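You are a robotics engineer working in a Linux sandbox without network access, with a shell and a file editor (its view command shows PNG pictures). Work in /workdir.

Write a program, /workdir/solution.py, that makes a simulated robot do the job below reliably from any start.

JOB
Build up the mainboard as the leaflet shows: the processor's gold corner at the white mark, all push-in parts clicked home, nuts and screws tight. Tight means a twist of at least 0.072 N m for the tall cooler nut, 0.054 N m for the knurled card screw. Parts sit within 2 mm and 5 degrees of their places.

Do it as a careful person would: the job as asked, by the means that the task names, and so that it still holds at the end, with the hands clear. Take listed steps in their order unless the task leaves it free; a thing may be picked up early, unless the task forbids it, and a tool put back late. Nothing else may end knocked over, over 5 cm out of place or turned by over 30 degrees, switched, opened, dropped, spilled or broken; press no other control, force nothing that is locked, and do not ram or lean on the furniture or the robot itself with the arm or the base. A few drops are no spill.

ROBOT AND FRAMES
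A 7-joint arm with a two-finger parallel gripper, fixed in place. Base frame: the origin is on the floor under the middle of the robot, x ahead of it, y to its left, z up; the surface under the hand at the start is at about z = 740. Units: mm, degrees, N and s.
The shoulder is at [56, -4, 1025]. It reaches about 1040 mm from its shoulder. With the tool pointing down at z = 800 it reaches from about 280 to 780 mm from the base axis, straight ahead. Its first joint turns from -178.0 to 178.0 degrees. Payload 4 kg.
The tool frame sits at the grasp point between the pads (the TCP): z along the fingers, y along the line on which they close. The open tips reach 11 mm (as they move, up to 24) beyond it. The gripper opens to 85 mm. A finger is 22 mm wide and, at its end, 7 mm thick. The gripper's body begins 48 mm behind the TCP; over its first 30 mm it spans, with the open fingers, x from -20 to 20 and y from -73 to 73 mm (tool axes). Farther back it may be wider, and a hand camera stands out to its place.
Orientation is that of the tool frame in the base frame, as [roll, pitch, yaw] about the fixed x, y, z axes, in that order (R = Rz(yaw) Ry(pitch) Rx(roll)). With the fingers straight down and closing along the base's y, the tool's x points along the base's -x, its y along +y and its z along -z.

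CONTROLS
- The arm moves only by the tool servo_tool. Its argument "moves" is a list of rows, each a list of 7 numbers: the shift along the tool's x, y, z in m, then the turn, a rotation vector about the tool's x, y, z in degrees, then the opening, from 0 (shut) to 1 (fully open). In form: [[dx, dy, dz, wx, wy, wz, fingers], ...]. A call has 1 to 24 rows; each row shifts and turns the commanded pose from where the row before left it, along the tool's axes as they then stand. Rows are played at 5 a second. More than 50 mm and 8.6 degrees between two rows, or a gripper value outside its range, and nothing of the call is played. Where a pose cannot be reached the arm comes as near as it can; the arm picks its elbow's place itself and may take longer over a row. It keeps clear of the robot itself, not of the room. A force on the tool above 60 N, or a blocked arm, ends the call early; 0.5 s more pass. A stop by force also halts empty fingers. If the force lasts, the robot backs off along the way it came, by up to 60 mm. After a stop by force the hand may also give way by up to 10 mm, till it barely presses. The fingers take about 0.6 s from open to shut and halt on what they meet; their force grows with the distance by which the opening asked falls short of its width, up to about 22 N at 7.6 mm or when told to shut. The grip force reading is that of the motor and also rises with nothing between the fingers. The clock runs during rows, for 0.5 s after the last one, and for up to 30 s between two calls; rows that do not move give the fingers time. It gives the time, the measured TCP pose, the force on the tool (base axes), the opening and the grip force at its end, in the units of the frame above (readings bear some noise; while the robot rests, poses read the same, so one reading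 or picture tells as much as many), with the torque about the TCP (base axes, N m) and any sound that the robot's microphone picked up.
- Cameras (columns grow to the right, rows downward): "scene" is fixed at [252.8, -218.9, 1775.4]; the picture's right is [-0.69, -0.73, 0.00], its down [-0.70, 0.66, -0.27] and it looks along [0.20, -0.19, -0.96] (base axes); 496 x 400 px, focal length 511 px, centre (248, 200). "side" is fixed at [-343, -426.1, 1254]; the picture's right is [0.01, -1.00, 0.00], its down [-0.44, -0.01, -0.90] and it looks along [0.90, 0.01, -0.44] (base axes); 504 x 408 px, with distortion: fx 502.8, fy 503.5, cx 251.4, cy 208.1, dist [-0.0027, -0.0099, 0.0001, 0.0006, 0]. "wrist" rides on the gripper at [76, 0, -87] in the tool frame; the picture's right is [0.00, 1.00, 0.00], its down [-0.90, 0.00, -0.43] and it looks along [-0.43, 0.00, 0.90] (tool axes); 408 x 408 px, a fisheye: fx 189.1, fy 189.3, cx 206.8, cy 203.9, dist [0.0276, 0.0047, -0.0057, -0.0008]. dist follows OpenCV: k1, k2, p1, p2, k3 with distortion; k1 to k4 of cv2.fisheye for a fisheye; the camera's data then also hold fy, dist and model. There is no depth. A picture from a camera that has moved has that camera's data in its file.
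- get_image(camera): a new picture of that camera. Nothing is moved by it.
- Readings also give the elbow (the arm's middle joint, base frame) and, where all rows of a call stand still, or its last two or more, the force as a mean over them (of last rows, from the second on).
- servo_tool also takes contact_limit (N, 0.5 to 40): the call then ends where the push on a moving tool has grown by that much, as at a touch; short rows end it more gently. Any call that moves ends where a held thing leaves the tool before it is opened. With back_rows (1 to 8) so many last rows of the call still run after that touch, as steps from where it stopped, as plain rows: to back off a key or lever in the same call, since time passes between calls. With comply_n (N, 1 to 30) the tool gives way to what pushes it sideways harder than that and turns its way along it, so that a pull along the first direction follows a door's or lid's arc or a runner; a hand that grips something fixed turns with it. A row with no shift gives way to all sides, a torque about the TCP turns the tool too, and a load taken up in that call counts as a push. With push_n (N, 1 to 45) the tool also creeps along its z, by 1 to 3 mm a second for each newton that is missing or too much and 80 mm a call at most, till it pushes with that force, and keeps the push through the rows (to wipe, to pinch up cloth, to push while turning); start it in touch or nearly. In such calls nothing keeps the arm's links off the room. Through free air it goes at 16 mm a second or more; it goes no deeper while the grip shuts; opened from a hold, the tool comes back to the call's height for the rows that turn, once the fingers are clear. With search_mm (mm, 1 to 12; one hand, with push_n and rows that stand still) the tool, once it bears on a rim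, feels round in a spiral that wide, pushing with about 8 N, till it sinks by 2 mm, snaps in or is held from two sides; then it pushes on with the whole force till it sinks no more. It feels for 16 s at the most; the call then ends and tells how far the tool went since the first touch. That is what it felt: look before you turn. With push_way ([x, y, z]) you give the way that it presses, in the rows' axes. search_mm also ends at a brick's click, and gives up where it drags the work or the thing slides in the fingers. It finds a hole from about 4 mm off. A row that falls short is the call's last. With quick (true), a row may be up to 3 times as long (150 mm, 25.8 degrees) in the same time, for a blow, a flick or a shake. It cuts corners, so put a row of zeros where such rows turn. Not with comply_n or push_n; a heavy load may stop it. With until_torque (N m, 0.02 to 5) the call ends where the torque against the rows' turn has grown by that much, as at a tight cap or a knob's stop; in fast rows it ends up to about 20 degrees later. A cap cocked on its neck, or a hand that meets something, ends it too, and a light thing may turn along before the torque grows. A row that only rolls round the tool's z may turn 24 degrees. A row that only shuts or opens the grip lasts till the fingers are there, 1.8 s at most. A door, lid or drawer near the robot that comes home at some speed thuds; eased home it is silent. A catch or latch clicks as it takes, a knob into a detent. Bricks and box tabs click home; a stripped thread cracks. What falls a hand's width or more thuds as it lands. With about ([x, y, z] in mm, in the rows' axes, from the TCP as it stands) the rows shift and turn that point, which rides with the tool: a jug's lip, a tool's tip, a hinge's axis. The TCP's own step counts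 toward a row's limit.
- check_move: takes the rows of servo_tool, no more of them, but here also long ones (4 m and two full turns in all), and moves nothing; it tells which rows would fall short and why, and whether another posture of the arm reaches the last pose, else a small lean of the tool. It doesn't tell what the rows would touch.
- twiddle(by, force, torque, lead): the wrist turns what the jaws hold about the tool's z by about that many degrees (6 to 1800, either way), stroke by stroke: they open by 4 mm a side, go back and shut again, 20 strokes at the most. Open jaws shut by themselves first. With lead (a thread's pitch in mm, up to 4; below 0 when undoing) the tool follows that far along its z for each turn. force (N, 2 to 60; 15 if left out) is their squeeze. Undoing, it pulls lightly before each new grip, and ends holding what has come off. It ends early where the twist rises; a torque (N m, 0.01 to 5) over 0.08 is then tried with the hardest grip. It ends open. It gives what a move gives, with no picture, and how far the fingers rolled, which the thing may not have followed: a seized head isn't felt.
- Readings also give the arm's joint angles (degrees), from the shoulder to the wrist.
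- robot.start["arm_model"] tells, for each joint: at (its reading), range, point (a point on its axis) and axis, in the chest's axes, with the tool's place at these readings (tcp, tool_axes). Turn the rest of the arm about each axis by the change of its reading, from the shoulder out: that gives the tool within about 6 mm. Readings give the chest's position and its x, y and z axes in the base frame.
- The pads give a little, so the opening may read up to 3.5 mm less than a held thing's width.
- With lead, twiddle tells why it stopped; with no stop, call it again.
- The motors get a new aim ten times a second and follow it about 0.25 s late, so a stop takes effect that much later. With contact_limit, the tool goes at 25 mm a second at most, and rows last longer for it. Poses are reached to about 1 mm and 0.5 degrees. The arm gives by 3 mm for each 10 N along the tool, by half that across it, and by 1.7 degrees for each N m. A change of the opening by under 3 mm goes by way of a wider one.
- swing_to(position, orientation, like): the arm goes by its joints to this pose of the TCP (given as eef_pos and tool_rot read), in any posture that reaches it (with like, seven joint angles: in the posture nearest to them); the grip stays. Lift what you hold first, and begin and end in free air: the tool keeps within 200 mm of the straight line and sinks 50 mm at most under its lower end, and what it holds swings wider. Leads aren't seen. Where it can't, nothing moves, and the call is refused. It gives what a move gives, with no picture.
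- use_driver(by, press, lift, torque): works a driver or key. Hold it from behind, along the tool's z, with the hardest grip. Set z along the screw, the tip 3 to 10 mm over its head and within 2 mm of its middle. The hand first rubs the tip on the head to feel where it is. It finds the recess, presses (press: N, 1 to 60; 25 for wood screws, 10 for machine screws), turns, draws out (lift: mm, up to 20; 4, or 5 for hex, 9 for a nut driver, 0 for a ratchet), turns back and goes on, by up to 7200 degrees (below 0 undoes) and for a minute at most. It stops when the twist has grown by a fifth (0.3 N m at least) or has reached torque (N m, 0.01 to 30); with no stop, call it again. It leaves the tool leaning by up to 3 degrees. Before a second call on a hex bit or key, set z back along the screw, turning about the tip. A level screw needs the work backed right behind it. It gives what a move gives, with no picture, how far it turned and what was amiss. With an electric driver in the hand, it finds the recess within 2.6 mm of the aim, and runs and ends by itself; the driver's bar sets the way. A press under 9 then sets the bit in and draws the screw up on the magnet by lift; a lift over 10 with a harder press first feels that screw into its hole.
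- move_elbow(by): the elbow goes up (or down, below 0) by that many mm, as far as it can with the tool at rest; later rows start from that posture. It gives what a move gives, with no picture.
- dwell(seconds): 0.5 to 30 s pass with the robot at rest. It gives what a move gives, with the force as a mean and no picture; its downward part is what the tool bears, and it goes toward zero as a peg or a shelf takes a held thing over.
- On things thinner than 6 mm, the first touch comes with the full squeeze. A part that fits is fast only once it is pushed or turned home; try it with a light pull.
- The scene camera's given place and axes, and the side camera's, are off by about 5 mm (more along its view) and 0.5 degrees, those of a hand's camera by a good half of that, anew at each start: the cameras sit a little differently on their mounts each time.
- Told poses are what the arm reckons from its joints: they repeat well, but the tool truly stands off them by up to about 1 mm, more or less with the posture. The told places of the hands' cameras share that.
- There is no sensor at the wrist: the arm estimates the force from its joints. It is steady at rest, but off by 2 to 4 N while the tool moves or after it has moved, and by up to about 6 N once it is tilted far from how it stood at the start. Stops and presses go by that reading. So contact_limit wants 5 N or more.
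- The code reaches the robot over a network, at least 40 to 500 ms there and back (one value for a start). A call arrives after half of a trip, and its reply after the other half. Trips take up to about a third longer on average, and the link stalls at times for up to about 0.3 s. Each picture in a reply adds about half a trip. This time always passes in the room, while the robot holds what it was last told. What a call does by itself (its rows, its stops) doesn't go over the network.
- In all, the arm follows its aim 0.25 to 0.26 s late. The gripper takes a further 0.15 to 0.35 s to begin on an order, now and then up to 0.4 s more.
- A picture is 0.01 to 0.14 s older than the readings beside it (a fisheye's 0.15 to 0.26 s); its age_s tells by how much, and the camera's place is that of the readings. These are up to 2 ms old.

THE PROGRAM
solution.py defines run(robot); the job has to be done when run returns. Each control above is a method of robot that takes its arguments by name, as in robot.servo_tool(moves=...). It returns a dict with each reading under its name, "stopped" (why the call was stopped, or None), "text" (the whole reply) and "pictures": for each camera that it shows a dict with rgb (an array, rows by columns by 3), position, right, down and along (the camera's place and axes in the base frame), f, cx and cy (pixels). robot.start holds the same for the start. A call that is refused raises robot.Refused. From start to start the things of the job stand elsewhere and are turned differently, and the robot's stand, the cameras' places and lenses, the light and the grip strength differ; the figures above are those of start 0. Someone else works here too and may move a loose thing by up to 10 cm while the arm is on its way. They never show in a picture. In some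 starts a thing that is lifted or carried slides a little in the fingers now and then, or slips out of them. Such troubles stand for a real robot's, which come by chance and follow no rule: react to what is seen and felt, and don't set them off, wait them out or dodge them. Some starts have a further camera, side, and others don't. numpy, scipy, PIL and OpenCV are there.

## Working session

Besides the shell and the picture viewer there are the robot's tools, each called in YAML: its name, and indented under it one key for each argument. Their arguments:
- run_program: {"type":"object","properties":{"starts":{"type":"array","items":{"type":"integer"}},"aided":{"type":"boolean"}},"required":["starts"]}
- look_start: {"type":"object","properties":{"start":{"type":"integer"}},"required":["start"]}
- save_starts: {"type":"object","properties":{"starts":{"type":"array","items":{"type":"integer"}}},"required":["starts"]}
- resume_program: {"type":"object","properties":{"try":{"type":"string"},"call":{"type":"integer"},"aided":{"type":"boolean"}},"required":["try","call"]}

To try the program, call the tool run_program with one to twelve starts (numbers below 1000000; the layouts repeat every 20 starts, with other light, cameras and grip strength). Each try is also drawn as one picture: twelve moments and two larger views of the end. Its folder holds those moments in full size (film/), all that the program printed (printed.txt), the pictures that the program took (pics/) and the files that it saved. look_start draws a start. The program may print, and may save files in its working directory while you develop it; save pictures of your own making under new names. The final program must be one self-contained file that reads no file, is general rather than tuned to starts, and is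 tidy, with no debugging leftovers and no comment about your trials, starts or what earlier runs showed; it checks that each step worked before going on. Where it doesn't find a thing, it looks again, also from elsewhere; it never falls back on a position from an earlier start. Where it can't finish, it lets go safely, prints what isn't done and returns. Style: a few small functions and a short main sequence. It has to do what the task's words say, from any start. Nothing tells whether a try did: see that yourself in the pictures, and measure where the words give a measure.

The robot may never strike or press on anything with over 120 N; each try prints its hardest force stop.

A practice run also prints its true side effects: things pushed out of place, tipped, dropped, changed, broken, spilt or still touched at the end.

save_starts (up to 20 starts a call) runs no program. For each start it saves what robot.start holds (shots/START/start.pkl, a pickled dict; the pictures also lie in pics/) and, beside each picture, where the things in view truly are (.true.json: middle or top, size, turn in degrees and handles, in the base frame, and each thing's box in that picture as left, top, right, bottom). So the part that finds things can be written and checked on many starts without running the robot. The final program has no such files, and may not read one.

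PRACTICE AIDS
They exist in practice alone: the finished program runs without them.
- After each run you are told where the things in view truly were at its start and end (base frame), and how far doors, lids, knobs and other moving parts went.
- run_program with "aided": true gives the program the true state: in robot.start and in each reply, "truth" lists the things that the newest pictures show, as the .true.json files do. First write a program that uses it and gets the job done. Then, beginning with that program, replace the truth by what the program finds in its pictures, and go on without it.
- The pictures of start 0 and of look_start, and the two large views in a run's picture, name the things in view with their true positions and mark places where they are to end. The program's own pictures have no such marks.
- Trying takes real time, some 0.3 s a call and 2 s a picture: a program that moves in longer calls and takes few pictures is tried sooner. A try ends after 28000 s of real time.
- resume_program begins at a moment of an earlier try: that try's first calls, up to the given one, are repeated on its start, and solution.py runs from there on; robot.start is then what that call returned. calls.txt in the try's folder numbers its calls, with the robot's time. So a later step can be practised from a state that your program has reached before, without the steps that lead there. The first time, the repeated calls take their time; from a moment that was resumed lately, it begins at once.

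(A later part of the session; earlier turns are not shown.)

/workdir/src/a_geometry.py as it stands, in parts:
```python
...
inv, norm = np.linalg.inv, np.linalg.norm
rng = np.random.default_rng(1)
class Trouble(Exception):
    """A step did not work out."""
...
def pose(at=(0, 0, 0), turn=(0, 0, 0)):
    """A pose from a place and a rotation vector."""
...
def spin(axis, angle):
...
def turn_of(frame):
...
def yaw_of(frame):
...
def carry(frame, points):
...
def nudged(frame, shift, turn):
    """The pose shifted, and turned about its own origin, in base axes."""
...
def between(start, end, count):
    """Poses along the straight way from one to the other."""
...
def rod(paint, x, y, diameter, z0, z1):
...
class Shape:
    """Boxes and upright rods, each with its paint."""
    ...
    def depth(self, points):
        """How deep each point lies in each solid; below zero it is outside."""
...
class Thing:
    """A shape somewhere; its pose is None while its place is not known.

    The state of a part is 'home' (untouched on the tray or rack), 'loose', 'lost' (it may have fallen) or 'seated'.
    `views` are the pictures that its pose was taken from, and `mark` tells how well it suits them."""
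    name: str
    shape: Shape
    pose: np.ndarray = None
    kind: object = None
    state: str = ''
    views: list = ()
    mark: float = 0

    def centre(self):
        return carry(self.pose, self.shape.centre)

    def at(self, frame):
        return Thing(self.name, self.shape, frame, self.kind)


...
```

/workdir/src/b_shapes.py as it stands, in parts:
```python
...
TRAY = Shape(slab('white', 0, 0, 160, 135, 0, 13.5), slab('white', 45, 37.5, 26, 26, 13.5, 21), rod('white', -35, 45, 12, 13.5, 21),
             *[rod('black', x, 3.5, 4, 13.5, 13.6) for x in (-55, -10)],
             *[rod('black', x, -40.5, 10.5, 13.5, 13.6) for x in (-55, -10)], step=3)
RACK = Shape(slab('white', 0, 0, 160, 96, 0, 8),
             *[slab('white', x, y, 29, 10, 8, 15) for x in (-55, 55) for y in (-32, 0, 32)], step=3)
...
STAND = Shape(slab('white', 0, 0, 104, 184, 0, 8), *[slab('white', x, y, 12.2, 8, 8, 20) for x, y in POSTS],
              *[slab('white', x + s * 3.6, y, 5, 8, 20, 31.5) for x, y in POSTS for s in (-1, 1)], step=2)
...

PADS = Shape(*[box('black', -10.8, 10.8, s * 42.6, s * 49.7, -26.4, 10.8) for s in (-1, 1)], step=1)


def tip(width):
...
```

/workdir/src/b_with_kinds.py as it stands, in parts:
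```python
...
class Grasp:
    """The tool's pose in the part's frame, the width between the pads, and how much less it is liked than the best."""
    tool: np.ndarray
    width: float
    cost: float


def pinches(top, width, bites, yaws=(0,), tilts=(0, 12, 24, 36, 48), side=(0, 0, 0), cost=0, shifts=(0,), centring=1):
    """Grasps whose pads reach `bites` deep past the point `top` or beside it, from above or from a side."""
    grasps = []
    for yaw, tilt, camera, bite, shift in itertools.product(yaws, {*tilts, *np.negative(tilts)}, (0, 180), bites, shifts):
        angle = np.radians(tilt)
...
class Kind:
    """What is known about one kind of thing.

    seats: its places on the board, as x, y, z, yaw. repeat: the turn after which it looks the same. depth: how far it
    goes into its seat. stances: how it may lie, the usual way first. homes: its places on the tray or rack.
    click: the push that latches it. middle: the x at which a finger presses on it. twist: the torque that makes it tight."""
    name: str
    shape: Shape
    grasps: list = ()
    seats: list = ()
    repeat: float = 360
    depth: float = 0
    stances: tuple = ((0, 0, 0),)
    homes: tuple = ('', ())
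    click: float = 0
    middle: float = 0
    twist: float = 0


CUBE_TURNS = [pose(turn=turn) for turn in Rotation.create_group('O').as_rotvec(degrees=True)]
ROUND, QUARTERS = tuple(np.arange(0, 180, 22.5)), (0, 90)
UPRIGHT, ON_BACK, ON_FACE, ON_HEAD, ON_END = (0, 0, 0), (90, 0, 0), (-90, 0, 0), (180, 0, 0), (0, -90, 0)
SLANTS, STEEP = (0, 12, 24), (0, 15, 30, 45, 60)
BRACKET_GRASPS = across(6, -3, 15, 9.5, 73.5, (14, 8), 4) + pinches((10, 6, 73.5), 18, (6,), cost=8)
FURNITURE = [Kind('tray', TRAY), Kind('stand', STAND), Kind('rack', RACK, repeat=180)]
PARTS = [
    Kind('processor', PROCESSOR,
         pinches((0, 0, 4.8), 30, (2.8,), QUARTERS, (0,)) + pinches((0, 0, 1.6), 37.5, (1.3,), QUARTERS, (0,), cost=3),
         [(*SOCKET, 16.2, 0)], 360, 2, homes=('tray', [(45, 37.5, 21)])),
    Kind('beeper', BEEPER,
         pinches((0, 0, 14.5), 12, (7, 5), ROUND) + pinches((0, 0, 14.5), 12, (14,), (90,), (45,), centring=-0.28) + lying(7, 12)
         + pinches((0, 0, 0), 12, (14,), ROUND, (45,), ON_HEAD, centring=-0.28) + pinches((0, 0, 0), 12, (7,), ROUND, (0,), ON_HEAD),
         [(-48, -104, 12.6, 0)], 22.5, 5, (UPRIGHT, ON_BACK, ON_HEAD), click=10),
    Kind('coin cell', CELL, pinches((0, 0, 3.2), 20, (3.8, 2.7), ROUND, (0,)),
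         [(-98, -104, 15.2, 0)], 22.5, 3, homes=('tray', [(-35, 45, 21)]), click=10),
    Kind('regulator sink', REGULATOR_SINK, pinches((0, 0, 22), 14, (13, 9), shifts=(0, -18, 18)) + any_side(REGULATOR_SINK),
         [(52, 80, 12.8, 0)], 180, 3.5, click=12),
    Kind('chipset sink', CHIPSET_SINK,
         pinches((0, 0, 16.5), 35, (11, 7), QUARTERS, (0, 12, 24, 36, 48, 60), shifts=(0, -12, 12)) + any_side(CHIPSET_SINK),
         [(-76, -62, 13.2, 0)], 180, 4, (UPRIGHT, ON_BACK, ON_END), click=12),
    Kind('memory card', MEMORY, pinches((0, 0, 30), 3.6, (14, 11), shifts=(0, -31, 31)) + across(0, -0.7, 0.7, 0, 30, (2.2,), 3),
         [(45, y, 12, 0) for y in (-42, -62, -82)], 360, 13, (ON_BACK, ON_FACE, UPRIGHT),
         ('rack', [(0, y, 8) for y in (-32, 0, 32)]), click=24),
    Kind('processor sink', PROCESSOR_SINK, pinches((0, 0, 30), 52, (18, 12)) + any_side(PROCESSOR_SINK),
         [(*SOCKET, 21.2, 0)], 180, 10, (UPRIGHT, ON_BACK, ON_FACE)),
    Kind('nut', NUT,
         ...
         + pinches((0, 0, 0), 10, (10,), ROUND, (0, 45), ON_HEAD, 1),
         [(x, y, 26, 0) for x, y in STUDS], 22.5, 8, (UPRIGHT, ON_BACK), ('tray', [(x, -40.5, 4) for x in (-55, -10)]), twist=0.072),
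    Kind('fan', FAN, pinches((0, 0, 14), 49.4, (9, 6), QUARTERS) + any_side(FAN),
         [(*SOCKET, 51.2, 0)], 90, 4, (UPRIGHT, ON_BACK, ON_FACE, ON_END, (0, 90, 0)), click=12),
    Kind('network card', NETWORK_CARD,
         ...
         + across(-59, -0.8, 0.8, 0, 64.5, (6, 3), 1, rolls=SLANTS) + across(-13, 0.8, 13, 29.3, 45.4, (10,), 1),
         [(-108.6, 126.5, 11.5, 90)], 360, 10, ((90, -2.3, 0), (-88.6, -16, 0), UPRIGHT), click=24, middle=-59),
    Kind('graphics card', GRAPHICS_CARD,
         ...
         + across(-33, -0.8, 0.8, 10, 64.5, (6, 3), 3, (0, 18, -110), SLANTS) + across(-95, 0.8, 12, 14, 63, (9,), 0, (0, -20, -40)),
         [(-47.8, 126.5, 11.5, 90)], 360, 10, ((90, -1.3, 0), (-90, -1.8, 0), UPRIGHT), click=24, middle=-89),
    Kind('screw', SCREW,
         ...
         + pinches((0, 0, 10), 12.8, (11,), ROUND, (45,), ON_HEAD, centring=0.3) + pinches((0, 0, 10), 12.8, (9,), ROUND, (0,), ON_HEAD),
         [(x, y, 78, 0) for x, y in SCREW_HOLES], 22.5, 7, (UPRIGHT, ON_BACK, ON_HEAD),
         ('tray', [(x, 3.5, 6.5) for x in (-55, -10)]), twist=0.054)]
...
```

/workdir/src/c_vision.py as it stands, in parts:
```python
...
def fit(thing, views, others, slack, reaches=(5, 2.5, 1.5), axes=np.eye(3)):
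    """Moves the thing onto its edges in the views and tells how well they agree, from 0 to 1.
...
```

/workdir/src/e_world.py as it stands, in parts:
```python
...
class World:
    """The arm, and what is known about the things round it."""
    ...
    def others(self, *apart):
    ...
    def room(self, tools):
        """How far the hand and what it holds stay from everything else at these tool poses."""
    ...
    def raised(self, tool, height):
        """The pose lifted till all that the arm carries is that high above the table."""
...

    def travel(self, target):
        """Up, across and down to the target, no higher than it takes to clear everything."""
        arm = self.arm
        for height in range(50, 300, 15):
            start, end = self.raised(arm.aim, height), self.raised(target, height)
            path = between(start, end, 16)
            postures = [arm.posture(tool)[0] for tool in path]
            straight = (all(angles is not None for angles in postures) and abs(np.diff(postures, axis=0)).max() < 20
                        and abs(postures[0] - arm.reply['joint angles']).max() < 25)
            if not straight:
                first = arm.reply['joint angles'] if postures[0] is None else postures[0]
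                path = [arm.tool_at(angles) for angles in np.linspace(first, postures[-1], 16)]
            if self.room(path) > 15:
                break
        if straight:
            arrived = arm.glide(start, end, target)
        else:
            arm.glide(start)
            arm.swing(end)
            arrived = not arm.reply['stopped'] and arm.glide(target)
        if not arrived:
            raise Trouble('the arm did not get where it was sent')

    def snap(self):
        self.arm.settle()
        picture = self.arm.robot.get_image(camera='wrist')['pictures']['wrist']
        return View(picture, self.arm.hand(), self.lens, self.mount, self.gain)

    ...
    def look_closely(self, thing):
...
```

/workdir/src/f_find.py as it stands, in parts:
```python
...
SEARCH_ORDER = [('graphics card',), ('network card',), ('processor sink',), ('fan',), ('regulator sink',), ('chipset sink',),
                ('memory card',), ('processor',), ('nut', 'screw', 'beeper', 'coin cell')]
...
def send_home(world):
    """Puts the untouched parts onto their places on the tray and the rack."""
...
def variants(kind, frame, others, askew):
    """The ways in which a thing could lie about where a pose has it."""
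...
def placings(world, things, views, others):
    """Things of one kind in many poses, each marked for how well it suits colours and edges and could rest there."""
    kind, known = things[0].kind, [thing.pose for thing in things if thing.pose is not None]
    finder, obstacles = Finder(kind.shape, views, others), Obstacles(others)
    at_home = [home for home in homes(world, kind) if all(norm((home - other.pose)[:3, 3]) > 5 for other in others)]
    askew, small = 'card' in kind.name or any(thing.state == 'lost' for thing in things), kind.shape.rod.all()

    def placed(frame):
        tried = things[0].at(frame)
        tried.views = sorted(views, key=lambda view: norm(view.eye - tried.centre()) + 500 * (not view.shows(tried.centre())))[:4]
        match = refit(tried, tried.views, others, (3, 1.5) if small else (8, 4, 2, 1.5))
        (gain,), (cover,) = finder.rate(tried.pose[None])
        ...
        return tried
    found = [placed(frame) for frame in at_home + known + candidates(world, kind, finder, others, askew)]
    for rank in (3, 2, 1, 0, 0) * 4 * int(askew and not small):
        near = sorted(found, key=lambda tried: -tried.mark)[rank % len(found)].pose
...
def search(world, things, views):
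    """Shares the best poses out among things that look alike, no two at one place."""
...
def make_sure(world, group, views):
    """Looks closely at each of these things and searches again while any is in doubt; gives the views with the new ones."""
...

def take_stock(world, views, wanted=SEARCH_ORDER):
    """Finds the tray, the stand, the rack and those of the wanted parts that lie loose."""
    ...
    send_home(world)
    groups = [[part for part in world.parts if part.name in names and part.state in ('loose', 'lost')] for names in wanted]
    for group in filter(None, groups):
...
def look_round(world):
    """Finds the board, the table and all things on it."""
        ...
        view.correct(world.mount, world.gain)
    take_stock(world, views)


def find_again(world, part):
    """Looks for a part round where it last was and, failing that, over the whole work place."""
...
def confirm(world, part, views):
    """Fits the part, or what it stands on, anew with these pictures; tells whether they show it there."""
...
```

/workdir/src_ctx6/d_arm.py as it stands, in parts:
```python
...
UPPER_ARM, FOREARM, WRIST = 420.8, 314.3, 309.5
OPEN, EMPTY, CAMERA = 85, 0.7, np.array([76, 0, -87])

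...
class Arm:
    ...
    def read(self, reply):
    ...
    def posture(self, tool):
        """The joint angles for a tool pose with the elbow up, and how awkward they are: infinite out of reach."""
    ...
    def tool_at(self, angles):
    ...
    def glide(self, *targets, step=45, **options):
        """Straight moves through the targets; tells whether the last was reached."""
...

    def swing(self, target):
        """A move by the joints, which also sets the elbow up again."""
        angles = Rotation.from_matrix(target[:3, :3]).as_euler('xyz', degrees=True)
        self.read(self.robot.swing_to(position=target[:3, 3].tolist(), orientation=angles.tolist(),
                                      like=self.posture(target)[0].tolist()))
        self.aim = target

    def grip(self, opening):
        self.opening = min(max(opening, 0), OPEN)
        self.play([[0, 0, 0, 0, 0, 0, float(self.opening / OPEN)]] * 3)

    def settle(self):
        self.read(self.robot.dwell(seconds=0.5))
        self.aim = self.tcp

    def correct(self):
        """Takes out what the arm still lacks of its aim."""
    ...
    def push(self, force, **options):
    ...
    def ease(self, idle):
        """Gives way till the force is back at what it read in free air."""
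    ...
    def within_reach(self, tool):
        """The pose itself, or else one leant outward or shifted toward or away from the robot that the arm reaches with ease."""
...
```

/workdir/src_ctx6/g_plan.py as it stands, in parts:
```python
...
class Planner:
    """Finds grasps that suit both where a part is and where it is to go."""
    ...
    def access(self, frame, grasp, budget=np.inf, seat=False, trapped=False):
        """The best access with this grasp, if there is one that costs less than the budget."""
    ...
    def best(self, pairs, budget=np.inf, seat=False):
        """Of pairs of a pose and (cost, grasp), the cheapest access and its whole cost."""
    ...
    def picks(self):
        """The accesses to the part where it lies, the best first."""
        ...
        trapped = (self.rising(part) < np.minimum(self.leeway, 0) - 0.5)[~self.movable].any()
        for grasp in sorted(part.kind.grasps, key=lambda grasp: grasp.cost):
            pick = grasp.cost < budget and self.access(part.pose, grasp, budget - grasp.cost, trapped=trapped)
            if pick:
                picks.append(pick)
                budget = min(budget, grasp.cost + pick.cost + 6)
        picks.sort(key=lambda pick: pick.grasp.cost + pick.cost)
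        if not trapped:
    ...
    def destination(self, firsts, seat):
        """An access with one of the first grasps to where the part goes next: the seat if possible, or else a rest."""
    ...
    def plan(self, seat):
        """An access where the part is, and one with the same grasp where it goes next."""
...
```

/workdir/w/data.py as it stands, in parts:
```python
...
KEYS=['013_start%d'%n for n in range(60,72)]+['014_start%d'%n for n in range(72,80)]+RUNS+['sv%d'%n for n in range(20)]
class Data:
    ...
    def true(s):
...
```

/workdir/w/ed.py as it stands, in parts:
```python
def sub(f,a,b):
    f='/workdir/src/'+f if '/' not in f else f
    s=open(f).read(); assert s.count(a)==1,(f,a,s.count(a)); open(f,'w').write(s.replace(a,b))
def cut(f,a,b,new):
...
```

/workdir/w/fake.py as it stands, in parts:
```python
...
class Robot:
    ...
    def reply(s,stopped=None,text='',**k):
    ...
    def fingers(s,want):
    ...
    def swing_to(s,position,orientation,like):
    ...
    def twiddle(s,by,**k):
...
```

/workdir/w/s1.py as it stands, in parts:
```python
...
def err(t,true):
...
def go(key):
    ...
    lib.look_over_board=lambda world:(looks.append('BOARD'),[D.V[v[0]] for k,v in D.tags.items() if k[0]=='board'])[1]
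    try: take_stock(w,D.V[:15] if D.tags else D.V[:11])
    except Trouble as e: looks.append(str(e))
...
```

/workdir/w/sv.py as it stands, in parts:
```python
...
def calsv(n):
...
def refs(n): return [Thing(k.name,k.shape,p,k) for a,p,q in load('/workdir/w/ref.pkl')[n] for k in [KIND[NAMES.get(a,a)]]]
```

View /workdir/w/t.png

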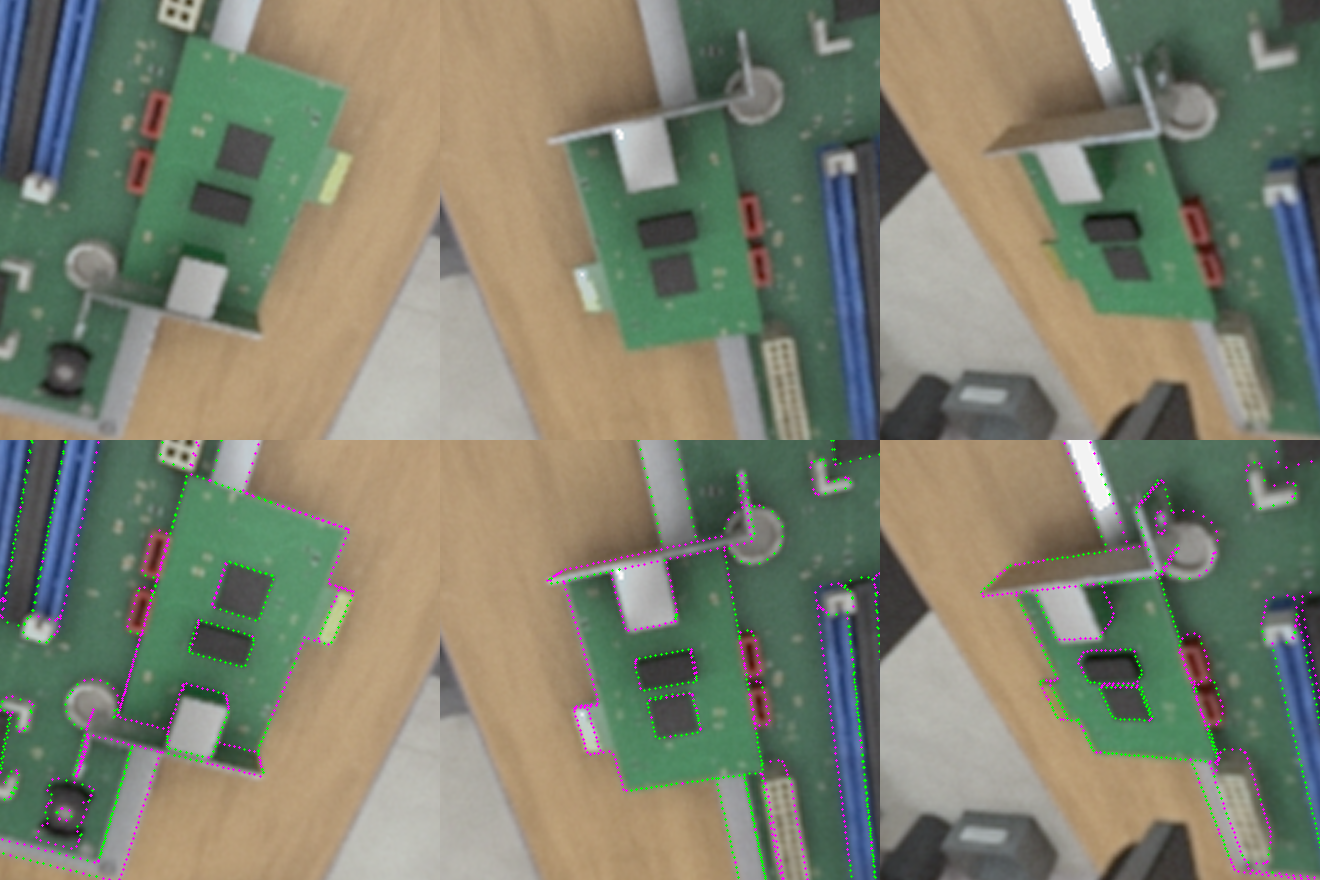

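```bash
cd /workdir/runs; grep -H "^held" 012*/log.txt | awk '{for(i=1;i<=NF;i++) if($i=="slide" && ($(i+1)>1.6 || $(i+1)==0)) print}' | cut -c1-150; echo; grep -H -B1 "left the tool" 012*/log.txt | cut -c1-170 | grep -v "^--" | tail -30; grep -H "pop\|thud\|crack" 012*/log.txt | cut -c1-200 | head -20; cat /tmp/s1.out | tail -n +10 | cut -c1-250
```

```text
012_start40/log.txt:held coin cell slide 2.9 [-2.1  0.3  0.7] [-0.   5.3  0. ]
012_start40/log.txt:held graphics card slide 0.0 [0. 0. 0.] [ 0. -0.  0.]
012_start40/log.txt:held network card slide 6.9 [ 0.7 -0.3 -3.1] [  0.1 -10.1  -0.2]
012_start41/log.txt:held graphics card slide 0.0 [0. 0. 0.] [-0. -0. -0.]
012_start41/log.txt:held graphics card slide 3.1 [ 0.1 -0.  -1.2] [-0.   2.4  0.1]
012_start43/log.txt:held coin cell slide 3.0 [-0.5 -0.1  2.7] [ 0.   6.4 -0. ]
012_start45/log.txt:held nut slide 2.5 [ 0.6 -0.2 -2.4] [ 0.5 -0.4  0. ]
012_start49/log.txt:held network card slide 0.0 [0. 0. 0.] [0. 0. 0.]
012_start49/log.txt:held graphics card slide 0.0 [0. 0. 0.] [-0. -0. -0.]
012_start53/log.txt:held graphics card slide 1.7 [-0.1  0.8  0.6] [-1.  -0.1 -0.1]
012_start55/log.txt:held graphics card slide 2.9 [-0.2 -1.3  2.4] [ 0.2  3.  -0.1]
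012_start55/log.txt:held graphics card slide 1.9 [-0.3 -0.4 -1.3] [-0.4  0.6  0. ]
012_start55/log.txt:held coin cell slide 2.6 [-0.3 -0.2 -2.4] [ 0.   5.8 -0. ]

012_start40/log.txt-   #95 t198 servo_tool 1 {'contact_limit': 20} [ -35.7 -142.6   42.9] F [-3.2  0.8 -2.1] Tz 0.15 w 16.5 j3 -20 stopped in row 1: contact
012_start40/log.txt:   #96 t200 servo_tool 2  [ -36.2 -140.3   93.4] F [-2.2  1.8 -0.1] Tz -0.01 w 0.0 j3 -24 stopped in row 2: the held thing left the tool; the commande
012_start40/log.txt-   #155 t312 servo_tool 1 {'contact_limit': 20} [ -36.7 -142.1   44.1] F [-2.5  0.3 -1.7] Tz 0.12 w 16.1 j3 -14 stopped in row 1: contact
012_start40/log.txt:   #156 t314 servo_tool 24  [ -35.1 -139.9   92.6] F [-2.1  0.4 -1.4] Tz 0.05 w 0.0 j3 -17 stopped in row 4: the held thing left the tool; the command
012_start40/log.txt-   #211 t417 servo_tool 1 {'contact_limit': 20} [ -35.5 -139.7   45.2] F [-1.4  0.  -2.8] Tz 0.21 w 16.1 j3 -35 stopped in row 1: contact
012_start40/log.txt:   #212 t418 servo_tool 2  [ -36.5 -137.2   93.4] F [-3.3  1.1 -1. ] Tz 0.05 w 0.0 j3 -39 stopped in row 2: the held thing left the tool; the commande
012_start40/log.txt-   #269 t528 servo_tool 1 {'contact_limit': 20} [ -34.3 -138.7   45.8] F [-3.7  1.3 -2.9] Tz 0.06 w 16.1 j3 -35 stopped in row 1: contact
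012_start40/log.txt:   #270 t529 servo_tool 2  [ -35.6 -137.9   93. ] F [-2.7  1.6 -0.5] Tz 0.08 w 0.0 j3 -39 stopped in row 2: the held thing left the tool; the commande
012_start40/log.txt-   #328 t642 servo_tool 1 {'contact_limit': 20} [ -34.7 -139.    44.9] F [-2.3  0.3 -1.7] Tz -0.01 w 16.1 j3 -15 stopped in row 1: contact
012_start40/log.txt:   #329 t643 servo_tool 2  [ -34.4 -137.2   95.8] F [-1.2 -0.6 -1.7] Tz -0.16 w 0.0 j3 -19 stopped in row 2: the held thing left the tool; the command
012_start40/log.txt-   #496 t990 servo_tool 1 {'contact_limit': 20} [ -33.6 -138.5   46.9] F [-3.1 -0.5 -4.4] Tz 0.2 w 16.1 j3 -35 stopped in row 1: contact
012_start40/log.txt:   #497 t992 servo_tool 2  [ -34.6 -137.2   93.5] F [-3.   1.9 -1. ] Tz 0.07 w 0.0 j3 -38 stopped in row 2: the held thing left the tool; the commande
012_start41/log.txt-   #392 t938 servo_tool 4  [ 330.7 -172.4  182.8] F [ 1.  -0.5 -1.6] Tz 0.21 w 12.8 j3 -15 
012_start41/log.txt:   #393 t950 swing_to 0  [ 389.6 -182.2  174.4] F [ 1.8  0.7 -1.5] Tz -0.38 w 0.0 j3 4 heard: thud | stopped: the held thing left the tool; the comman
012_start49/log.txt-   #284 t499 servo_tool 1  [-52.6  53.1 128.3] F [-0.4 -1.  -0.9] Tz 0.03 w 25.0 j3 1 
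012_start49/log.txt:   #285 t502 servo_tool 14  [-48.6  43.  123. ] F [-2.   0.5  0.5] Tz -0.19 w 0.0 j3 13 stopped in row 11: the held thing left the tool; the commanded
012_start50/log.txt-   #140 t271 servo_tool 1 {'contact_limit': 20} [-138.8   93.6   35.1] F [26.4  0.2 23.4] Tz 0.53 w 64.4 j3 2 
012_start50/log.txt:   #141 t272 servo_tool 1 {'contact_limit': 20} [-139.7   94.    40.9] F [2.9 1.  2.3] Tz 0.23 w 54.0 j3 3 stopped in row 1: the held thing left the t
012_start50/log.txt-   #803 t1417 servo_tool 2 {'contact_limit': 20} [-166.5   61.1   50.5] F [ 0.3 -5.1 -2.8] Tz -0.06 w 63.6 j3 -12 
012_start50/log.txt:   #804 t1419 servo_tool 2 {'contact_limit': 20} [-171.9   60.4   56.5] F [-0.1 -1.6 -0.9] Tz 0.3 w 14.8 j3 -14 stopped in row 2: the held thing left 
012_start50/log.txt-   #948 t1667 servo_tool 1 {'contact_limit': 20} [-178.5   22.4   55.5] F [ 4.1 -5.4  6.4] Tz 0.36 w 43.2 j3 11 
012_start50/log.txt:   #949 t1668 servo_tool 2  [-180.    18.    91.5] F [-0.9  0.7  2.5] Tz -0.11 w 0.0 j3 13 stopped in row 2: the held thing left the tool; the command
012_start41/log.txt:   #393 t950 swing_to 0  [ 389.6 -182.2  174.4] F [ 1.8  0.7 -1.5] Tz -0.38 w 0.0 j3 4 heard: thud | stopped: the held thing left the tool; the commanded pose is now the measured o
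012_start55/log.txt:   #787 t1635 servo_tool 5 {'push_n': 5} [-121.1  139.2  117. ] F [ 5.2 -2.6  5.1] Tz 0.07 w 12.7 j3 26 heard: pop
012_start55/log.txt:   #792 t1656 twiddle 0 {'by': 720, 'force': 15, 'torque': 0.081, 'lead': 0.7} [-119.7  139.   114.3] F [ 1.4  0.  -0.2] Tz 0.04 w 0.0 j3 3 heard: thud | fingers rolled: 0.0 | stro
012_start55/log.txt:tightened True {'stopped': 'the grip shut on nothing', 'clock': 1656.4, 'eef_pos': [543.6, -511.8, 855.3], 'tool_rot': [179.7, -0.1, -14.7], 'ft_force': [1.4, 0.0, -0.2], 'mean for
012_start55/log.txt:   #835 t1761 servo_tool 16  [ 289.7 -194.5  111.8] F [-0.1  0.2  0. ] Tz -0.07 w 16.1 j3 33 heard: thud, thud
69 66s    |  (11)
70 83s stand:539(m61) rack:481(m181) beeper:258(m18) regulat:3(m159)   | bee? nut? bee? bee? (14)
```

```bash
cd /workdir; cp -r src src_ctx7; cd w; cat ed.py; cat > e2.py <<'E'
from ed import *
S='/workdir/src/'
cut(S+'d_arm.py','    def swing(self, target):','    def grip(self, opening):','''    def swing(self, target):
        """A move by the joints, in short stages, which also sets the elbow up again; tells whether it went through."""
        now, goal = self.reply['joint angles'], self.posture(target)[0]
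        stages = np.linspace(now, goal, int(abs(goal - now)[:6].max() / 45) + 2)[1:]
        for angles, tool in zip(stages, [*map(self.tool_at, stages[:-1]), target]):
            turn = Rotation.from_matrix(tool[:3, :3]).as_euler('xyz', degrees=True)
            try:
                self.read(self.robot.swing_to(position=tool[:3, 3].tolist(), orientation=turn.tolist(), like=angles.tolist()))
                self.aim = tool
            except self.robot.Refused:
                self.glide(tool)
            if self.reply['stopped']:
                return False
        return True

''')
E
cat ed.py | head -20; grep -n "def grip" -B12 ../src/d_arm.py | head -30
```

```text
def sub(f,a,b):
    f='/workdir/src/'+f if '/' not in f else f
    s=open(f).read(); assert s.count(a)==1,(f,a,s.count(a)); open(f,'w').write(s.replace(a,b))
def cut(f,a,b,new):
    f='/workdir/src/'+f if '/' not in f else f
    s=open(f).read(); i=s.index(a); j=s.index(b,i) if b else len(s); open(f,'w').write(s[:i]+new+s[j:])
def sub(f,a,b):
    f='/workdir/src/'+f if '/' not in f else f
    s=open(f).read(); assert s.count(a)==1,(f,a,s.count(a)); open(f,'w').write(s.replace(a,b))
def cut(f,a,b,new):
    f='/workdir/src/'+f if '/' not in f else f
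    s=open(f).read(); i=s.index(a); j=s.index(b,i) if b else len(s); open(f,'w').write(s[:i]+new+s[j:])
81-        arrived = not self.reply['stopped'] and norm((self.tcp - self.aim)[:3, 3]) < 6
82-        if not arrived:
83-            self.aim = self.tcp
84-        return arrived
85-
86-    def swing(self, target):
87-        """A move by the joints, which also sets the elbow up again."""
88-        angles = Rotation.from_matrix(target[:3, :3]).as_euler('xyz', degrees=True)
89-        self.read(self.robot.swing_to(position=target[:3, 3].tolist(), orientation=angles.tolist(),
90-                                      like=self.posture(target)[0].tolist()))
91-        self.aim = target
92-
93:    def grip(self, opening):
```

```bash
cd /workdir/w; cat >> e2.py <<'E'
cut('e_world.py','    def travel(self, target):','    def snap(self):','''    def route(self, target):
        """Poses over the hand and over the target, no higher than it takes, and whether a straight move may join them."""
        arm, routes = self.arm, []
        for height in range(50, 300, 15):
            start, end = self.raised(arm.aim, height), self.raised(target, height)
            path = between(start, end, 16)
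            postures = [arm.posture(tool)[0] for tool in path]
            straight = (all(angles is not None for angles in postures) and abs(np.diff(postures, axis=0)).max() < 20
                        and abs(postures[0] - arm.reply['joint angles']).max() < 25)
            if not straight:
                first = arm.reply['joint angles'] if postures[0] is None else postures[0]
                path = [arm.tool_at(angles) for angles in np.linspace(first, postures[-1], 16)]
            routes.append((self.room(path), start, end, straight))
            if routes[-1][0] > 15:
                break
        return max(routes, key=lambda route: route[0])[1:]

    def travel(self, target):
        """Up, across and down to the target."""
        arm = self.arm
        for attempt in range(3):
            start, end, straight = self.route(target)
            if straight and not attempt:
                arrived = arm.glide(start, end, target)
            else:
                arm.glide(start)
                arrived = not arm.reply['stopped'] and arm.swing(end) and arm.glide(target)
            if arrived:
                return
            if arm.reply['stopped']:
                break
            arm.settle()
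        raise Trouble('the arm did not get where it was sent')

''')
sub('a_geometry.py','''    `views` are the pictures that its pose was taken from, and `mark` tells how well it suits them."""''','''    `views` are the pictures that its pose was taken from, `mark` tells how well it suits them, and `missed` holds the
    grasps that failed to lift it."""''')
sub('a_geometry.py','''    mark: float = 0

    def centre''','''    mark: float = 0
    missed: tuple = ()

    def centre''')
sub('d_arm.py','OPEN, EMPTY, CAMERA = 85, 0.7, np.array([76, 0, -87])','OPEN, EMPTY = 85, 0.7')
sub('b_shapes.py','''

PADS = Shape(''','''
CAMERA = np.array([76, 0, -87])
PADS = Shape(''')
sub('b_with_kinds.py','''    seats: its places on the board, as x, y, z, yaw. repeat: the turn after which it looks the same. depth: how far it
    goes into its seat. stances: how it may lie, the usual way first. homes: its places on the tray or rack.
    click: the push that latches it. middle: the x at which a finger presses on it. twist: the torque that makes it tight."""''','''    seats: its places on the board, as x, y, z, yaw. repeat: the turn after which it looks the same. depths: the heights
    over its seat at which it is still clear of it, and at which it has surely entered. stances: how it may lie, the usual
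    way first. homes: its places on the tray or rack. click: the push that latches it. middle: the x at which a finger
    presses on it. twist: the torque that makes it tight."""''')
sub('b_with_kinds.py','''    depth: float = 0
''','''    depths: tuple = (0, 0)
''')
sub('b_with_kinds.py','''    twist: float = 0

''','''    twist: float = 0

    def __post_init__(self):
        """Grasps that put the part right in front of the camera are liked less."""
        crowding = [max(self.shape.depth(carry(grasp.tool, [CAMERA])).max() + 45, 0) for grasp in self.grasps]
        self.grasps = [Grasp(grasp.tool, grasp.width, grasp.cost + close / 6) for grasp, close in zip(self.grasps, crowding)]

''')
for a,b in [("360, 2, homes","360, (2, 1.2), homes"),("22.5, 5, (UP","22.5, (5, 3), (UP"),("22.5, 3, homes","22.5, (3, 1.5), homes"),("180, 3.5, click","180, (3.5, 2), click"),("180, 4, (UP","180, (4, 2.2), (UP"),
  ("360, 13, (ON","360, (13, 5.3), (ON"),("180, 10, (UP","180, (10, 4), (UP"),("22.5, 8, (UP","22.5, (8, 6.5), (UP"),("90, 4, (UP","90, (4, 2), (UP"),("360, 10, ((90, -2.3","360, (10, 6), ((90, -2.3"),("360, 10, ((90, -1.3","360, (10, 6), ((90, -1.3"),("22.5, 7, (UP","22.5, (7, 6), (UP")]:
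    sub('b_with_kinds.py',a,b)
sub('g_plan.py','''        for grasp in sorted(part.kind.grasps, key=lambda grasp: grasp.cost):
            pick = grasp.cost < budget and self.access(part.pose, grasp, budget - grasp.cost, trapped=trapped)
            if pick:
                picks.append(pick)
''','''        for grasp in sorted(part.kind.grasps, key=lambda grasp: grasp.cost):
            pick = grasp.cost < budget and self.access(part.pose, grasp, budget - grasp.cost, trapped=trapped)
            if pick:
                pick.cost += 2.5 * sum(grasp.like(other) for other in part.missed)
                picks.append(pick)
''')
sub('b_with_kinds.py','''    cost: float


def pinches''','''    cost: float

    def like(self, other):
        return norm((self.tool - other.tool)[:3, 3]) < 12 and abs(self.tool[:3, 1] @ other.tool[:3, 1]) > 0.9


def pinches''')
E
python3 e2.py
cat > ../src/h_act.py <<'E'
# ---------------------------------------------------------------- moving the parts

def gap_between(shape, first, second):
    return norm(carry(first, shape.marks) - carry(second, shape.marks), axis=1).max()


def bed_down(world, part):
    """Sets a part that lies on the table exactly onto it, and a lying rod's x axis level."""
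    frame = part.pose
    if part.shape.rod.all() and abs(frame[2, 2]) < 0.9:
        frame = frame @ spin(Z, np.degrees(np.arctan2(-frame[2, 0], frame[2, 1])))
    height = carry(frame, part.shape.hull)[:, 2].min() - world.level
    part.pose = pose(-height * Z * (height < 1.2)) @ frame


def let_go(world, access):
    arm = world.arm
    arm.grip(access.opening)
    world.held = None
    arm.glide(pose(-access.way) @ arm.aim)


def close_on(world, part, pick, tool):
    """Brings the open fingers to the tool pose and shuts them on the part, a little deeper after misses."""
    arm, tool = world.arm, tool @ pose(0.7 * min(len(part.missed), 2) * Z)
    part.missed += (pick.grasp,)
    arm.glide(pose(-pick.way) @ tool)
    arm.correct()
    if arm.glide(tool, contact_limit=9):
        arm.correct()
    if norm((arm.tcp - tool)[:3, 3]) < 3:
        arm.grip(0)
    if abs(arm.width - pick.grasp.width) > 3 or arm.width < EMPTY:
        let_go(world, pick)
        raise Trouble(f'the hand missed the {part.name}')
    off = inv(arm.tcp) @ part.pose @ pick.grasp.tool
    world.held, part.state = (part, pose(off[:3, 3] * (X + Z), turn_of(off) * Y) @ inv(pick.grasp.tool)), 'loose'


def lift(world, part):
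    """Lifts what the hand holds, rocking it gently where it is caught."""
    arm, top = world.arm, pose(25 * Z) @ world.arm.aim
    for attempt in range(12):
        if arm.glide(nudged(top, (arm.aim - top)[:3, 3] * (X + Y), turn_of(arm.aim @ inv(top))), contact_limit=15):
            return
        side = carry(spin(Z, 90 * attempt), X)
        arm.glide(nudged(arm.aim, 4 * side, 6 * np.cross(Z, side)), contact_limit=15)
    raise Trouble(f'the {part.name} is caught')


def pick_up(world, part, pick, wary):
    """Grasps and lifts the part; declines if a last look shows that it lies otherwise than planned."""
    arm = world.arm
    arm.opening = pick.opening
    world.travel(arm.within_reach(pose(30 * Z - pick.way) @ pick.tool))
    if not confirm(world, part, [world.snap()]) and wary:
        raise Trouble(f'the {part.name} is not where it was')
    if gap_between(part.shape, part.pose, pick.frame) > 3:
        return False
    change = part.pose @ inv(pick.frame)
    close_on(world, part, pick, change @ pick.tool)
    for tool in pick.out:
        arm.glide(change @ tool, contact_limit=20)
    lift(world, part)
    part.missed = ()
    return True


def look_at_held(world, view):
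    """Measures how the part sits in the fingers; tells how far it has slid there."""
    (part, in_hand), tcp = world.held, world.arm.tcp
    if world.arm.width < EMPTY:
        raise Trouble(f'the {part.name} is no longer in the hand')
    part.pose, tries = tcp @ in_hand, []
    for attempt in range(12):
        slip = rng.normal(size=(2, 3)) * ((4, 0, 4), (0, 8, 0)) * (attempt > 1)
        slack = (1.5, 0.3, 4, 0.5, 8, 0.5) if attempt else (0.6, 0.3, 0.45, 0.5, 1.5, 0.5)
        seen = part.at(tcp @ pose(*slip) @ in_hand)
        match = fit(seen, [view], world.others(part), slack, (8, 4, 2, 1.5), tcp[:3, :3])
        slide = gap_between(part.shape, seen.pose, part.pose)
        tries.append((match - slide / 200, slide, seen.pose))
        if match > 0.2 and slide < 2:
            break
    match, slide, frame = max(tries, key=lambda tried: tried[0])
    if match < 0.19:
        return 0
    part.pose, world.held = frame, (part, inv(tcp) @ frame)
    return slide


def choose_anew(world, seat):
    """Where the held part can go next, as it now sits in the fingers."""
    part, in_hand = world.held
    return Planner(world, part, world.parts).destination([(0, Grasp(inv(in_hand), world.arm.width, 0))], seat)


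def bring_over(world, put, seat):
    """Carries the part to just over where it goes, choosing anew if it has slid; gives the access as it is now seen."""
    arm, part = world.arm, world.held[0]
    for remaining in (3, 2, 1, 0):
        height = part.kind.depths[0] if put.seat else 4
        world.travel(arm.within_reach(pose((height + 20) * Z) @ put.frame @ inv(world.held[1])))
        view = world.snap()
        if look_at_held(world, view) < 2.5 or not remaining:
            break
        put = choose_anew(world, seat)
    anchor = world.board if put.seat else world.furniture['tray']
    seen = anchor.at(anchor.pose)
    if norm(anchor.centre() - part.centre()) < anchor.shape.radius:
        fit(seen, [view], world.others(anchor), (1, 1, 0.3, 0.05, 0.05, 0.3), (2.5, 1.5))
    put.tool = seen.pose @ inv(anchor.pose) @ put.frame @ inv(world.held[1])
    arm.glide(pose((height + 3) * Z) @ put.tool, contact_limit=8)
    arm.correct()
    return put


def set_down(world, part, put):
    arm = world.arm
    arm.glide(pose(0.3 * Z) @ put.tool, contact_limit=6)
    part.pose, part.views = arm.tcp @ world.held[1], ()
    let_go(world, put)
    if not confirm(world, part, world.look_closely(part)):
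        raise Trouble(f'the {part.name} did not stay where it was put')


def insert(world, part, put):
    """Feels the held part into its seat and pushes it home; tells whether it went in, and lifts it out again if not."""
    arm, kind = world.arm, part.kind

    def entered():
        off = (arm.tcp - put.tool)[:3, 3]
        return arm.latched or off[2] < kind.depths[1] and norm(off[:2]) < (2.5 if kind.twist else 8)

    arm.latched, idle = False, arm.force
    arm.glide(pose(-6 * Z) @ put.tool, contact_limit=6)
    if not arm.latched and (kind.click or kind.twist or not entered()):
        arm.push(kind.click or 8, search_mm=4)
    if kind.click and entered() and not arm.latched:
        arm.push(kind.click)
    inside = entered()
    arm.ease(idle)
    if not inside:
        arm.glide(pose(20 * Z) @ arm.aim, contact_limit=15)
    return inside


def press(world, part):
    """Presses a part home with the tips of the shut fingers."""
    arm, top = world.arm, (part.kind.middle, 0, part.shape.high[:2, 2].max())
    touches = [(part.pose, (grasp.cost, grasp)) for grasp in pinches(top, 0, (-3,), (90, 60, 120))]
    touch = Planner(world, part, world.parts).best(touches)[0]
    if touch:
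        arm.opening = 0
        world.travel(pose(10 * Z) @ touch.tool)
        arm.correct()
        arm.glide(pose(-6 * Z) @ touch.tool, contact_limit=6)
        for force in (15, 28, 42):
            if not arm.latched:
                arm.push(force)
        arm.glide(pose(20 * Z) @ arm.aim)


def tighten(world, part):
    """Turns a nut or screw till the twist rises well past what is asked for; tells whether it did."""
    arm = world.arm
    for _ in range(3):
        arm.read(arm.robot.twiddle(by=1300, force=15, torque=1.7 * part.kind.twist, lead=0.5))
        arm.aim = arm.tcp
        if arm.reply['stopped']:
            return 'twist' in arm.reply['stopped']
    return False


def sits(world, part):
    """Whether close pictures show the part in its seat."""
    views, seen, board = world.look_closely(part), part.at(part.pose), world.board.at(world.board.pose)
    fit(board, views, world.others(world.board), (1, 1, 1, 0.1, 0.1, 0.2), (2.5, 1.5))
    match = fit(seen, views, world.others(part), (3, 3, 3, 3, 3, 4))
    off = inv(part.pose) @ world.board.pose @ inv(board.pose) @ seen.pose
    return match > 0.25 and norm(off[:3, 3]) < 1.8 and norm(turn_of(off)) < 2.5


def fasten(world, part, put, seat):
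    """Makes a part fast that has entered its seat, and checks that it is."""
    arm, kind = world.arm, part.kind
    part.pose, part.views = seat, ()
    tight = kind.twist and tighten(world, part)
    let_go(world, put)
    if kind.click and not arm.latched:
        press(world, part)
    if not (arm.latched if kind.click else tight if kind.twist else sits(world, part)):
        raise Trouble(f'the {part.name} did not go home')
    part.state = 'seated'


def deliver(world, part, put, seat):
    """Takes the held part into its seat, or to a rest if that was chosen or the part will not enter."""
    for remaining in (2, 1, 0, 0):
        put = bring_over(world, put, seat)
        if not put.seat:
            return set_down(world, part, put)
        if insert(world, part, put):
            return fasten(world, part, put, seat)
        if not remaining:
            put, seat = choose_anew(world, None), None


def free_hand(world):
    """Lowers whatever the hand still holds till it touches, opens and rises."""
    arm = world.arm
    arm.settle()
    if world.held:
        (part, in_hand), world.held = world.held, None
        if arm.width > EMPTY:
            arm.glide(pose((world.level - carry(arm.tcp @ in_hand, part.shape.hull)[:, 2].min()) * Z) @ arm.aim, contact_limit=6)
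        part.pose, part.views = arm.tcp @ in_hand, ()
        arm.grip(arm.width + 12)
    arm.glide(world.raised(arm.aim, 150))


def move(world, part, seat, waiting=()):
    """Moves the part into its seat, by way of rests where needed; with no seat, just out of the way of the waiting ones."""
    mishaps, wary = 0, True
    for _ in range(20):
        blockers = []
        try:
            bed_down(world, part)
            pick, put = Planner(world, part, waiting).plan(seat)
            blockers = pick.blockers + put.blockers
            if not blockers and pick_up(world, part, pick, wary):
                deliver(world, part, put, seat)
                if seat is None or part.state == 'seated':
                    return
                wary = True
        except Trouble as trouble:
            mishaps, wary = mishaps + 1, False
            if mishaps > 7:
                raise
            print(f'{trouble}; looking again')
            free_hand(world)
            find_again(world, part)
        if blockers:
            move(world, blockers[0], None, (*waiting, part))
    raise Trouble(f'the {part.name} could not be brought to its place')


def run(robot):
    world = World(robot)
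    try:
        look_round(world)
        for part, (x, y, z, yaw) in zip(world.parts, [seat for kind in PARTS for seat in kind.seats]):
            move(world, part, world.board.pose @ pose((x, y, z), yaw * Z))
    except (Trouble, robot.Refused) as trouble:
        print(f'Stopped: {trouble}. Not done:', ', '.join(part.name for part in world.parts if part.state != 'seated'))
    free_hand(world)
E
cat /tmp/s1.out | tail -n +12 | cut -c1-250
```

```text
71 74s    |  (11)
72 59s beeper:5(m166)   |  (11)
73 56s    |  (11)
74 57s    |  (11)
75 54s screw:5(m259)   |  (11)
```

```bash
cd /workdir/w; cat > e3.py <<'E'
from ed import *
cut('h_act.py','    arm, top = world.arm, pose(25 * Z)','        side = carry','''    arm, top = world.arm, world.arm.aim[2, 3] + 25
    for attempt in range(12):
        if arm.glide(pose((top - arm.aim[2, 3]) * Z) @ arm.aim, contact_limit=15):
            return
''')
E
python3 e3.py
cat > s8.py <<'E'
"""furniture benchmark"""
from data import *
from s1 import err
import lib
from multiprocessing import Pool
def go(key):
    D=Data(key); w=D.w; T=D.true(); lib.rng=np.random.default_rng(int(sys.argv[1])); V=D.V[:15] if D.tags else D.V[:11]; t0=time.time()
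    F=list(w.furniture.values()); out=[]
    if len(sys.argv)>2:
        for t in F:
            f=sorted(placings(w,[t],V,w.others(*F)),key=lambda x:-x.mark)
            print(t.name,[(round(1000*x.mark),int(err(x,T[t])),[int(norm(x.centre()-carry(T[o],o.shape.centre))) for o in F]) for x in f[:6]])
    find_furniture(w,V)
    return f'{key[-4:]} {time.time()-t0:.0f}s '+' '.join(f'{t.name}:{1000*t.mark:.0f}'+(f' E{err(t,T[t]):.0f}' if err(t,T[t])>3 else '') for t in F)
if __name__=='__main__':
    with Pool(2,maxtasksperchild=1) as p:
        for r in p.imap(go,[k for k in KEYS if len(sys.argv)<3 or k[-2:] in sys.argv[2:]][:32]): print(r,flush=True)
E
cat > e4.py <<'E'
from ed import *
cut('f_find.py','def take_stock(world','    groups = [[part','''def find_furniture(world, views):
    furniture, rack = list(world.furniture.values()), world.furniture['rack']
    search(world, furniture, views)
    make_sure(world, furniture, views)
    rack.pose = rack.pose @ spin(Z, 180 * (rack.pose[:3, 0] @ world.board.pose[:3, 0] < 0))
    send_home(world)


def take_stock(world, views, wanted=SEARCH_ORDER):
    """Finds those of the wanted parts that lie loose."""
''')
sub('f_find.py','''    take_stock(world, views)
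''','''    find_furniture(world, views)
    take_stock(world, views)
''')
sub('/workdir/w/s1.py','try: take_stock(w,','try: find_furniture(w,D.V[:15] if D.tags else D.V[:11]); take_stock(w,')
E
python3 e4.py; export OMP_NUM_THREADS=1 OPENBLAS_NUM_THREADS=1; python3 s8.py 0 62 70
```

```text
tray [(557, 0, [0, 524, 155]), (417, 105, [0, 524, 155]), (77, 92, [18, 539, 171]), (10, 77, [6, 531, 156]), (5, 97, [5, 522, 149]), (4, 93, [13, 537, 160])]
stand [(152, 107, [524, 0, 476]), (49, 539, [19, 538, 173]), (47, 5, [527, 3, 479]), (7, 588, [6, 528, 159]), (7, 527, [5, 527, 154]), (4, 507, [47, 506, 108])]
rack [(181, 481, [526, 15, 481]), (177, 481, [526, 15, 481]), (10, 182, [10, 529, 164]), (10, 158, [6, 529, 158]), (9, 184, [11, 531, 165]), (8, 155, [6, 529, 155])]
rt62 25s tray:509 stand:22 E544 rack:89 E512
rt70 22s tray:558 stand:154 E108 rack:318
tray [(511, 0, [0, 516, 197]), (509, 0, [0, 516, 197]), (366, 105, [0, 516, 197]), (80, 91, [17, 532, 212]), (56, 85, [13, 511, 185]), (30, 602, [529, 21, 494])]
stand [(7, 526, [10, 526, 201]), (7, 604, [9, 525, 202]), (2, 77, [540, 34, 489]), (1, 102, [531, 17, 486])]
rack [(92, 217, [19, 523, 217]), (90, 512, [510, 14, 474]), (62, 512, [520, 14, 475]), (9, 198, [8, 524, 198]), (8, 197, [6, 521, 197])]
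```

```bash
cd /workdir/w; cat > e5.py <<'E'
from ed import *
cut('f_find.py','def find_furniture(world','    rack.pose = rack','''def find_furniture(world, views):
    rack = world.furniture['rack']
    for thing in list(world.furniture.values()) * 2:
        search(world, [thing], views)
''')
sub('f_find.py','''    for rank in (3, 2, 1, 0, 0)''','''    if not small:
        found += map(placed, variants(kind, max(found, key=lambda tried: tried.mark).pose, others, False))
    for rank in (3, 2, 1, 0, 0)''')
sub('b_with_kinds.py',"FURNITURE = [Kind('tray', TRAY), Kind('stand', STAND), Kind('rack', RACK, repeat=180)]","FURNITURE = [Kind('tray', TRAY), Kind('rack', RACK, repeat=180), Kind('stand', STAND)]")
E
python3 e5.py; cat > v9.py <<'E'
from data import *
for n in range(20):
    w,V=sv.calsv(n); R=sv.refs(n); B=inv(w.board.pose)
    print(n,' '.join(f"{r.name} {(B@r.pose)[:2,3].round()} {yaw_of(B@r.pose):.0f}" for r in R if r.name in('tray','rack','stand')))
E
python3 v9.py; cat /tmp/s1.out | tail -n +17 | cut -c1-1250
```

```text
0 tray [255. -73.] -0 stand [-223.   78.] -9 rack [238. 134.] 2
1 tray [283. -73.] 5 stand [-222.   50.] -0 rack [293. 113.] -3
2 tray [272. -64.] -5 stand [-218.  102.] 7 rack [258. 134.] -29
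3 tray [264. -58.] 2 stand [-222.   50.] 0 rack [258. 119.] 1
4 tray [271. -54.] 1 stand [-222.   50.] -0 rack [290.  88.] 178
5 tray [255. -73.] -0 stand [-222.   50.] -0 rack [301.  76.] -174
6 tray [290. -78.] -4 stand [-222.   50.] -0 rack [281. 106.] 4
7 tray [255. -73.] 0 stand [-223.   50.] 1 rack [272. 111.] 25
8 tray [255. -72.] 0 stand [-221.   71.] -5 rack [275.  93.] 11
9 tray [284. -65.] 5 stand [-222.   50.] 0 rack [264. 142.] -20
10 tray [293. -52.] 1 stand [-222.   50.] 0 rack [252.  98.] 169
11 tray [255. -73.] 0 stand [-213.   61.] 2 rack [259. 131.] -158
12 tray [290. -66.] -3 stand [-212.   38.] -2 rack [273.  88.] -169
13 tray [279. -74.] -8 stand [-222.   50.] -0 rack [270.  99.] -177
14 tray [293. -73.] -3 stand [-215.   40.] 3 rack [299.  82.] -172
15 tray [288. -99.] -3 stand [-222.   50.] -0 rack [235.  69.] 1
16 tray [277. -59.] -3 stand [-222.   50.] -0 rack [284. 105.] -3
17 tray [258. -69.] 2 stand [-243.   83.] 11 rack [264. 130.] 4
18 tray [255. -73.] -0 stand [-222.   50.] -0 rack [301.  72.] -8
19 tray [297. -87.] -5 stand [-222.   50.] 0 rack [240. 148.] -5
76 59s    |  (11)
77 56s chipset:3(m225)   |  (11)
78 74s    |  (11)
79 101s    |  (11)

real	11m47.073s
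user	20m27.680s
sys	1m13.134s
tray median 519 67:384 79:387 60:390 65:394 74:397
stand median 227 62:24E544 70:61E539 74:105 68:110 61:145
rack median 293 62:90E512 79:167 69:171 70:181E481 78:202
beeper median 132 62:14E270 70:18E258 61:21E12 66:44 69:52
regulator sink median 132 60:50 65:70 79:83 62:104 67:110
chipset sink median 292 79:114 65:176 62:203E4 77:225E3 69:237
processor sink median 229 79:122 62:162 63:163 65:164 60:176
nut median 84 62:12E360 79:35 67:40 60:45 66:51
fan median 283 63:151 65:180 79:189 60:195 67:224
network card median 124 79:8 62:61 75:63 63:64 60:64
graphics card median 146 70:14 60:41 67:59 66:74 72:75
screw median 241 62:12E129 65:117 79:127 65:144 66:145
processor q [0.12 0.16 0.16] g [-0.79 -0.51 -0.23] moved [2.75 3.02 3.04] again [0.26 0.29] NO ['60', '63', '77', '79'] falsepos 0 []
beeper q [0.   0.17 0.33] g [0.   1.16 1.18] moved [1.17 1.53 5.48] again [0.05 0.48] NO ['62', '70'] falsepos 2 [('62', array([0.22, 3.03])), ('73', array([ 0.23, -1.02]))]
coin cell q [0.34 0.38 0.39] g [-1.28 -1.26 -1.22] moved [2.96 3.15 3.36] again [0.34 1.23] NO ['63', '66', '74'] falsepos 0 []
regulator sink q [0.29 0.33 0.37] g [4.34 4.45 4.54] moved [1.95 2.31 2.75] again [0.18 0.77] NO [] falsepos 5 [('63', array([0.3 , 3.41])), ('63', array([0.2, 2.8])), ('70', array([0.3 , 3.74]))]
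chipset sink q [0.34 0.35 0.36] g [3.8  3.82 3.94] moved [18.92 18.99 19.11] again [0.17 0.33] NO [] falsepos 5 [('66', array([0.19, 2.87])), ('69', array([0.27, 2.91])), ('70', array([0.22, 2.21]))]
memory card q [0.   0.   0.11] g [0.   0.   0.42] moved [1.   1.19 2.43] again [0.19 0.19] NO ['62', '70', '72'] falsepos 0 []
processor sink q [0.04 0.38 0.39] g [-0.72  3.01  3.18] moved [0.79 0.84 0.85] again [0.26 0.32] NO ['78'] falsepos 1 [('61', array([0.23, 2.44]))]
nut q [0.28 0.35 0.37] g [-0.27 -0.26 -0.21] moved [0.61 0.72 1.  ] again [0.09 0.1 ] NO [] falsepos 1 [('76', array([ 0.2 , -0.34]))]
fan q [0.41 0.41 0.44] g [3.67 3.8  3.81] moved [1.29 1.37 1.39] again [0.12 0.12] NO [] falsepos 1 [('73', array([ 0.19, -0.49]))]
network card q [0.28 0.32 0.34] g [0.96 2.03 2.35] moved [1.9  2.44 2.51] again [0.2  0.41] NO [] falsepos 1 [('74', array([0.21, 1.42]))]
graphics card q [0.21 0.31 0.33] g [2.03 2.22 2.67] moved [2.12 3.47 5.29] again [0.14 0.55] NO [] falsepos 3 [('67', array([0.22, 3.57])), ('71', array([0.25, 3.23])), ('74', array([0.23, 1.29]))]
screw q [0.12 0.36 0.41] g [0.05 0.36 0.38] moved [1.93 2.2  2.5 ] again [0.09 0.09] NO ['62'] falsepos 0 []
```

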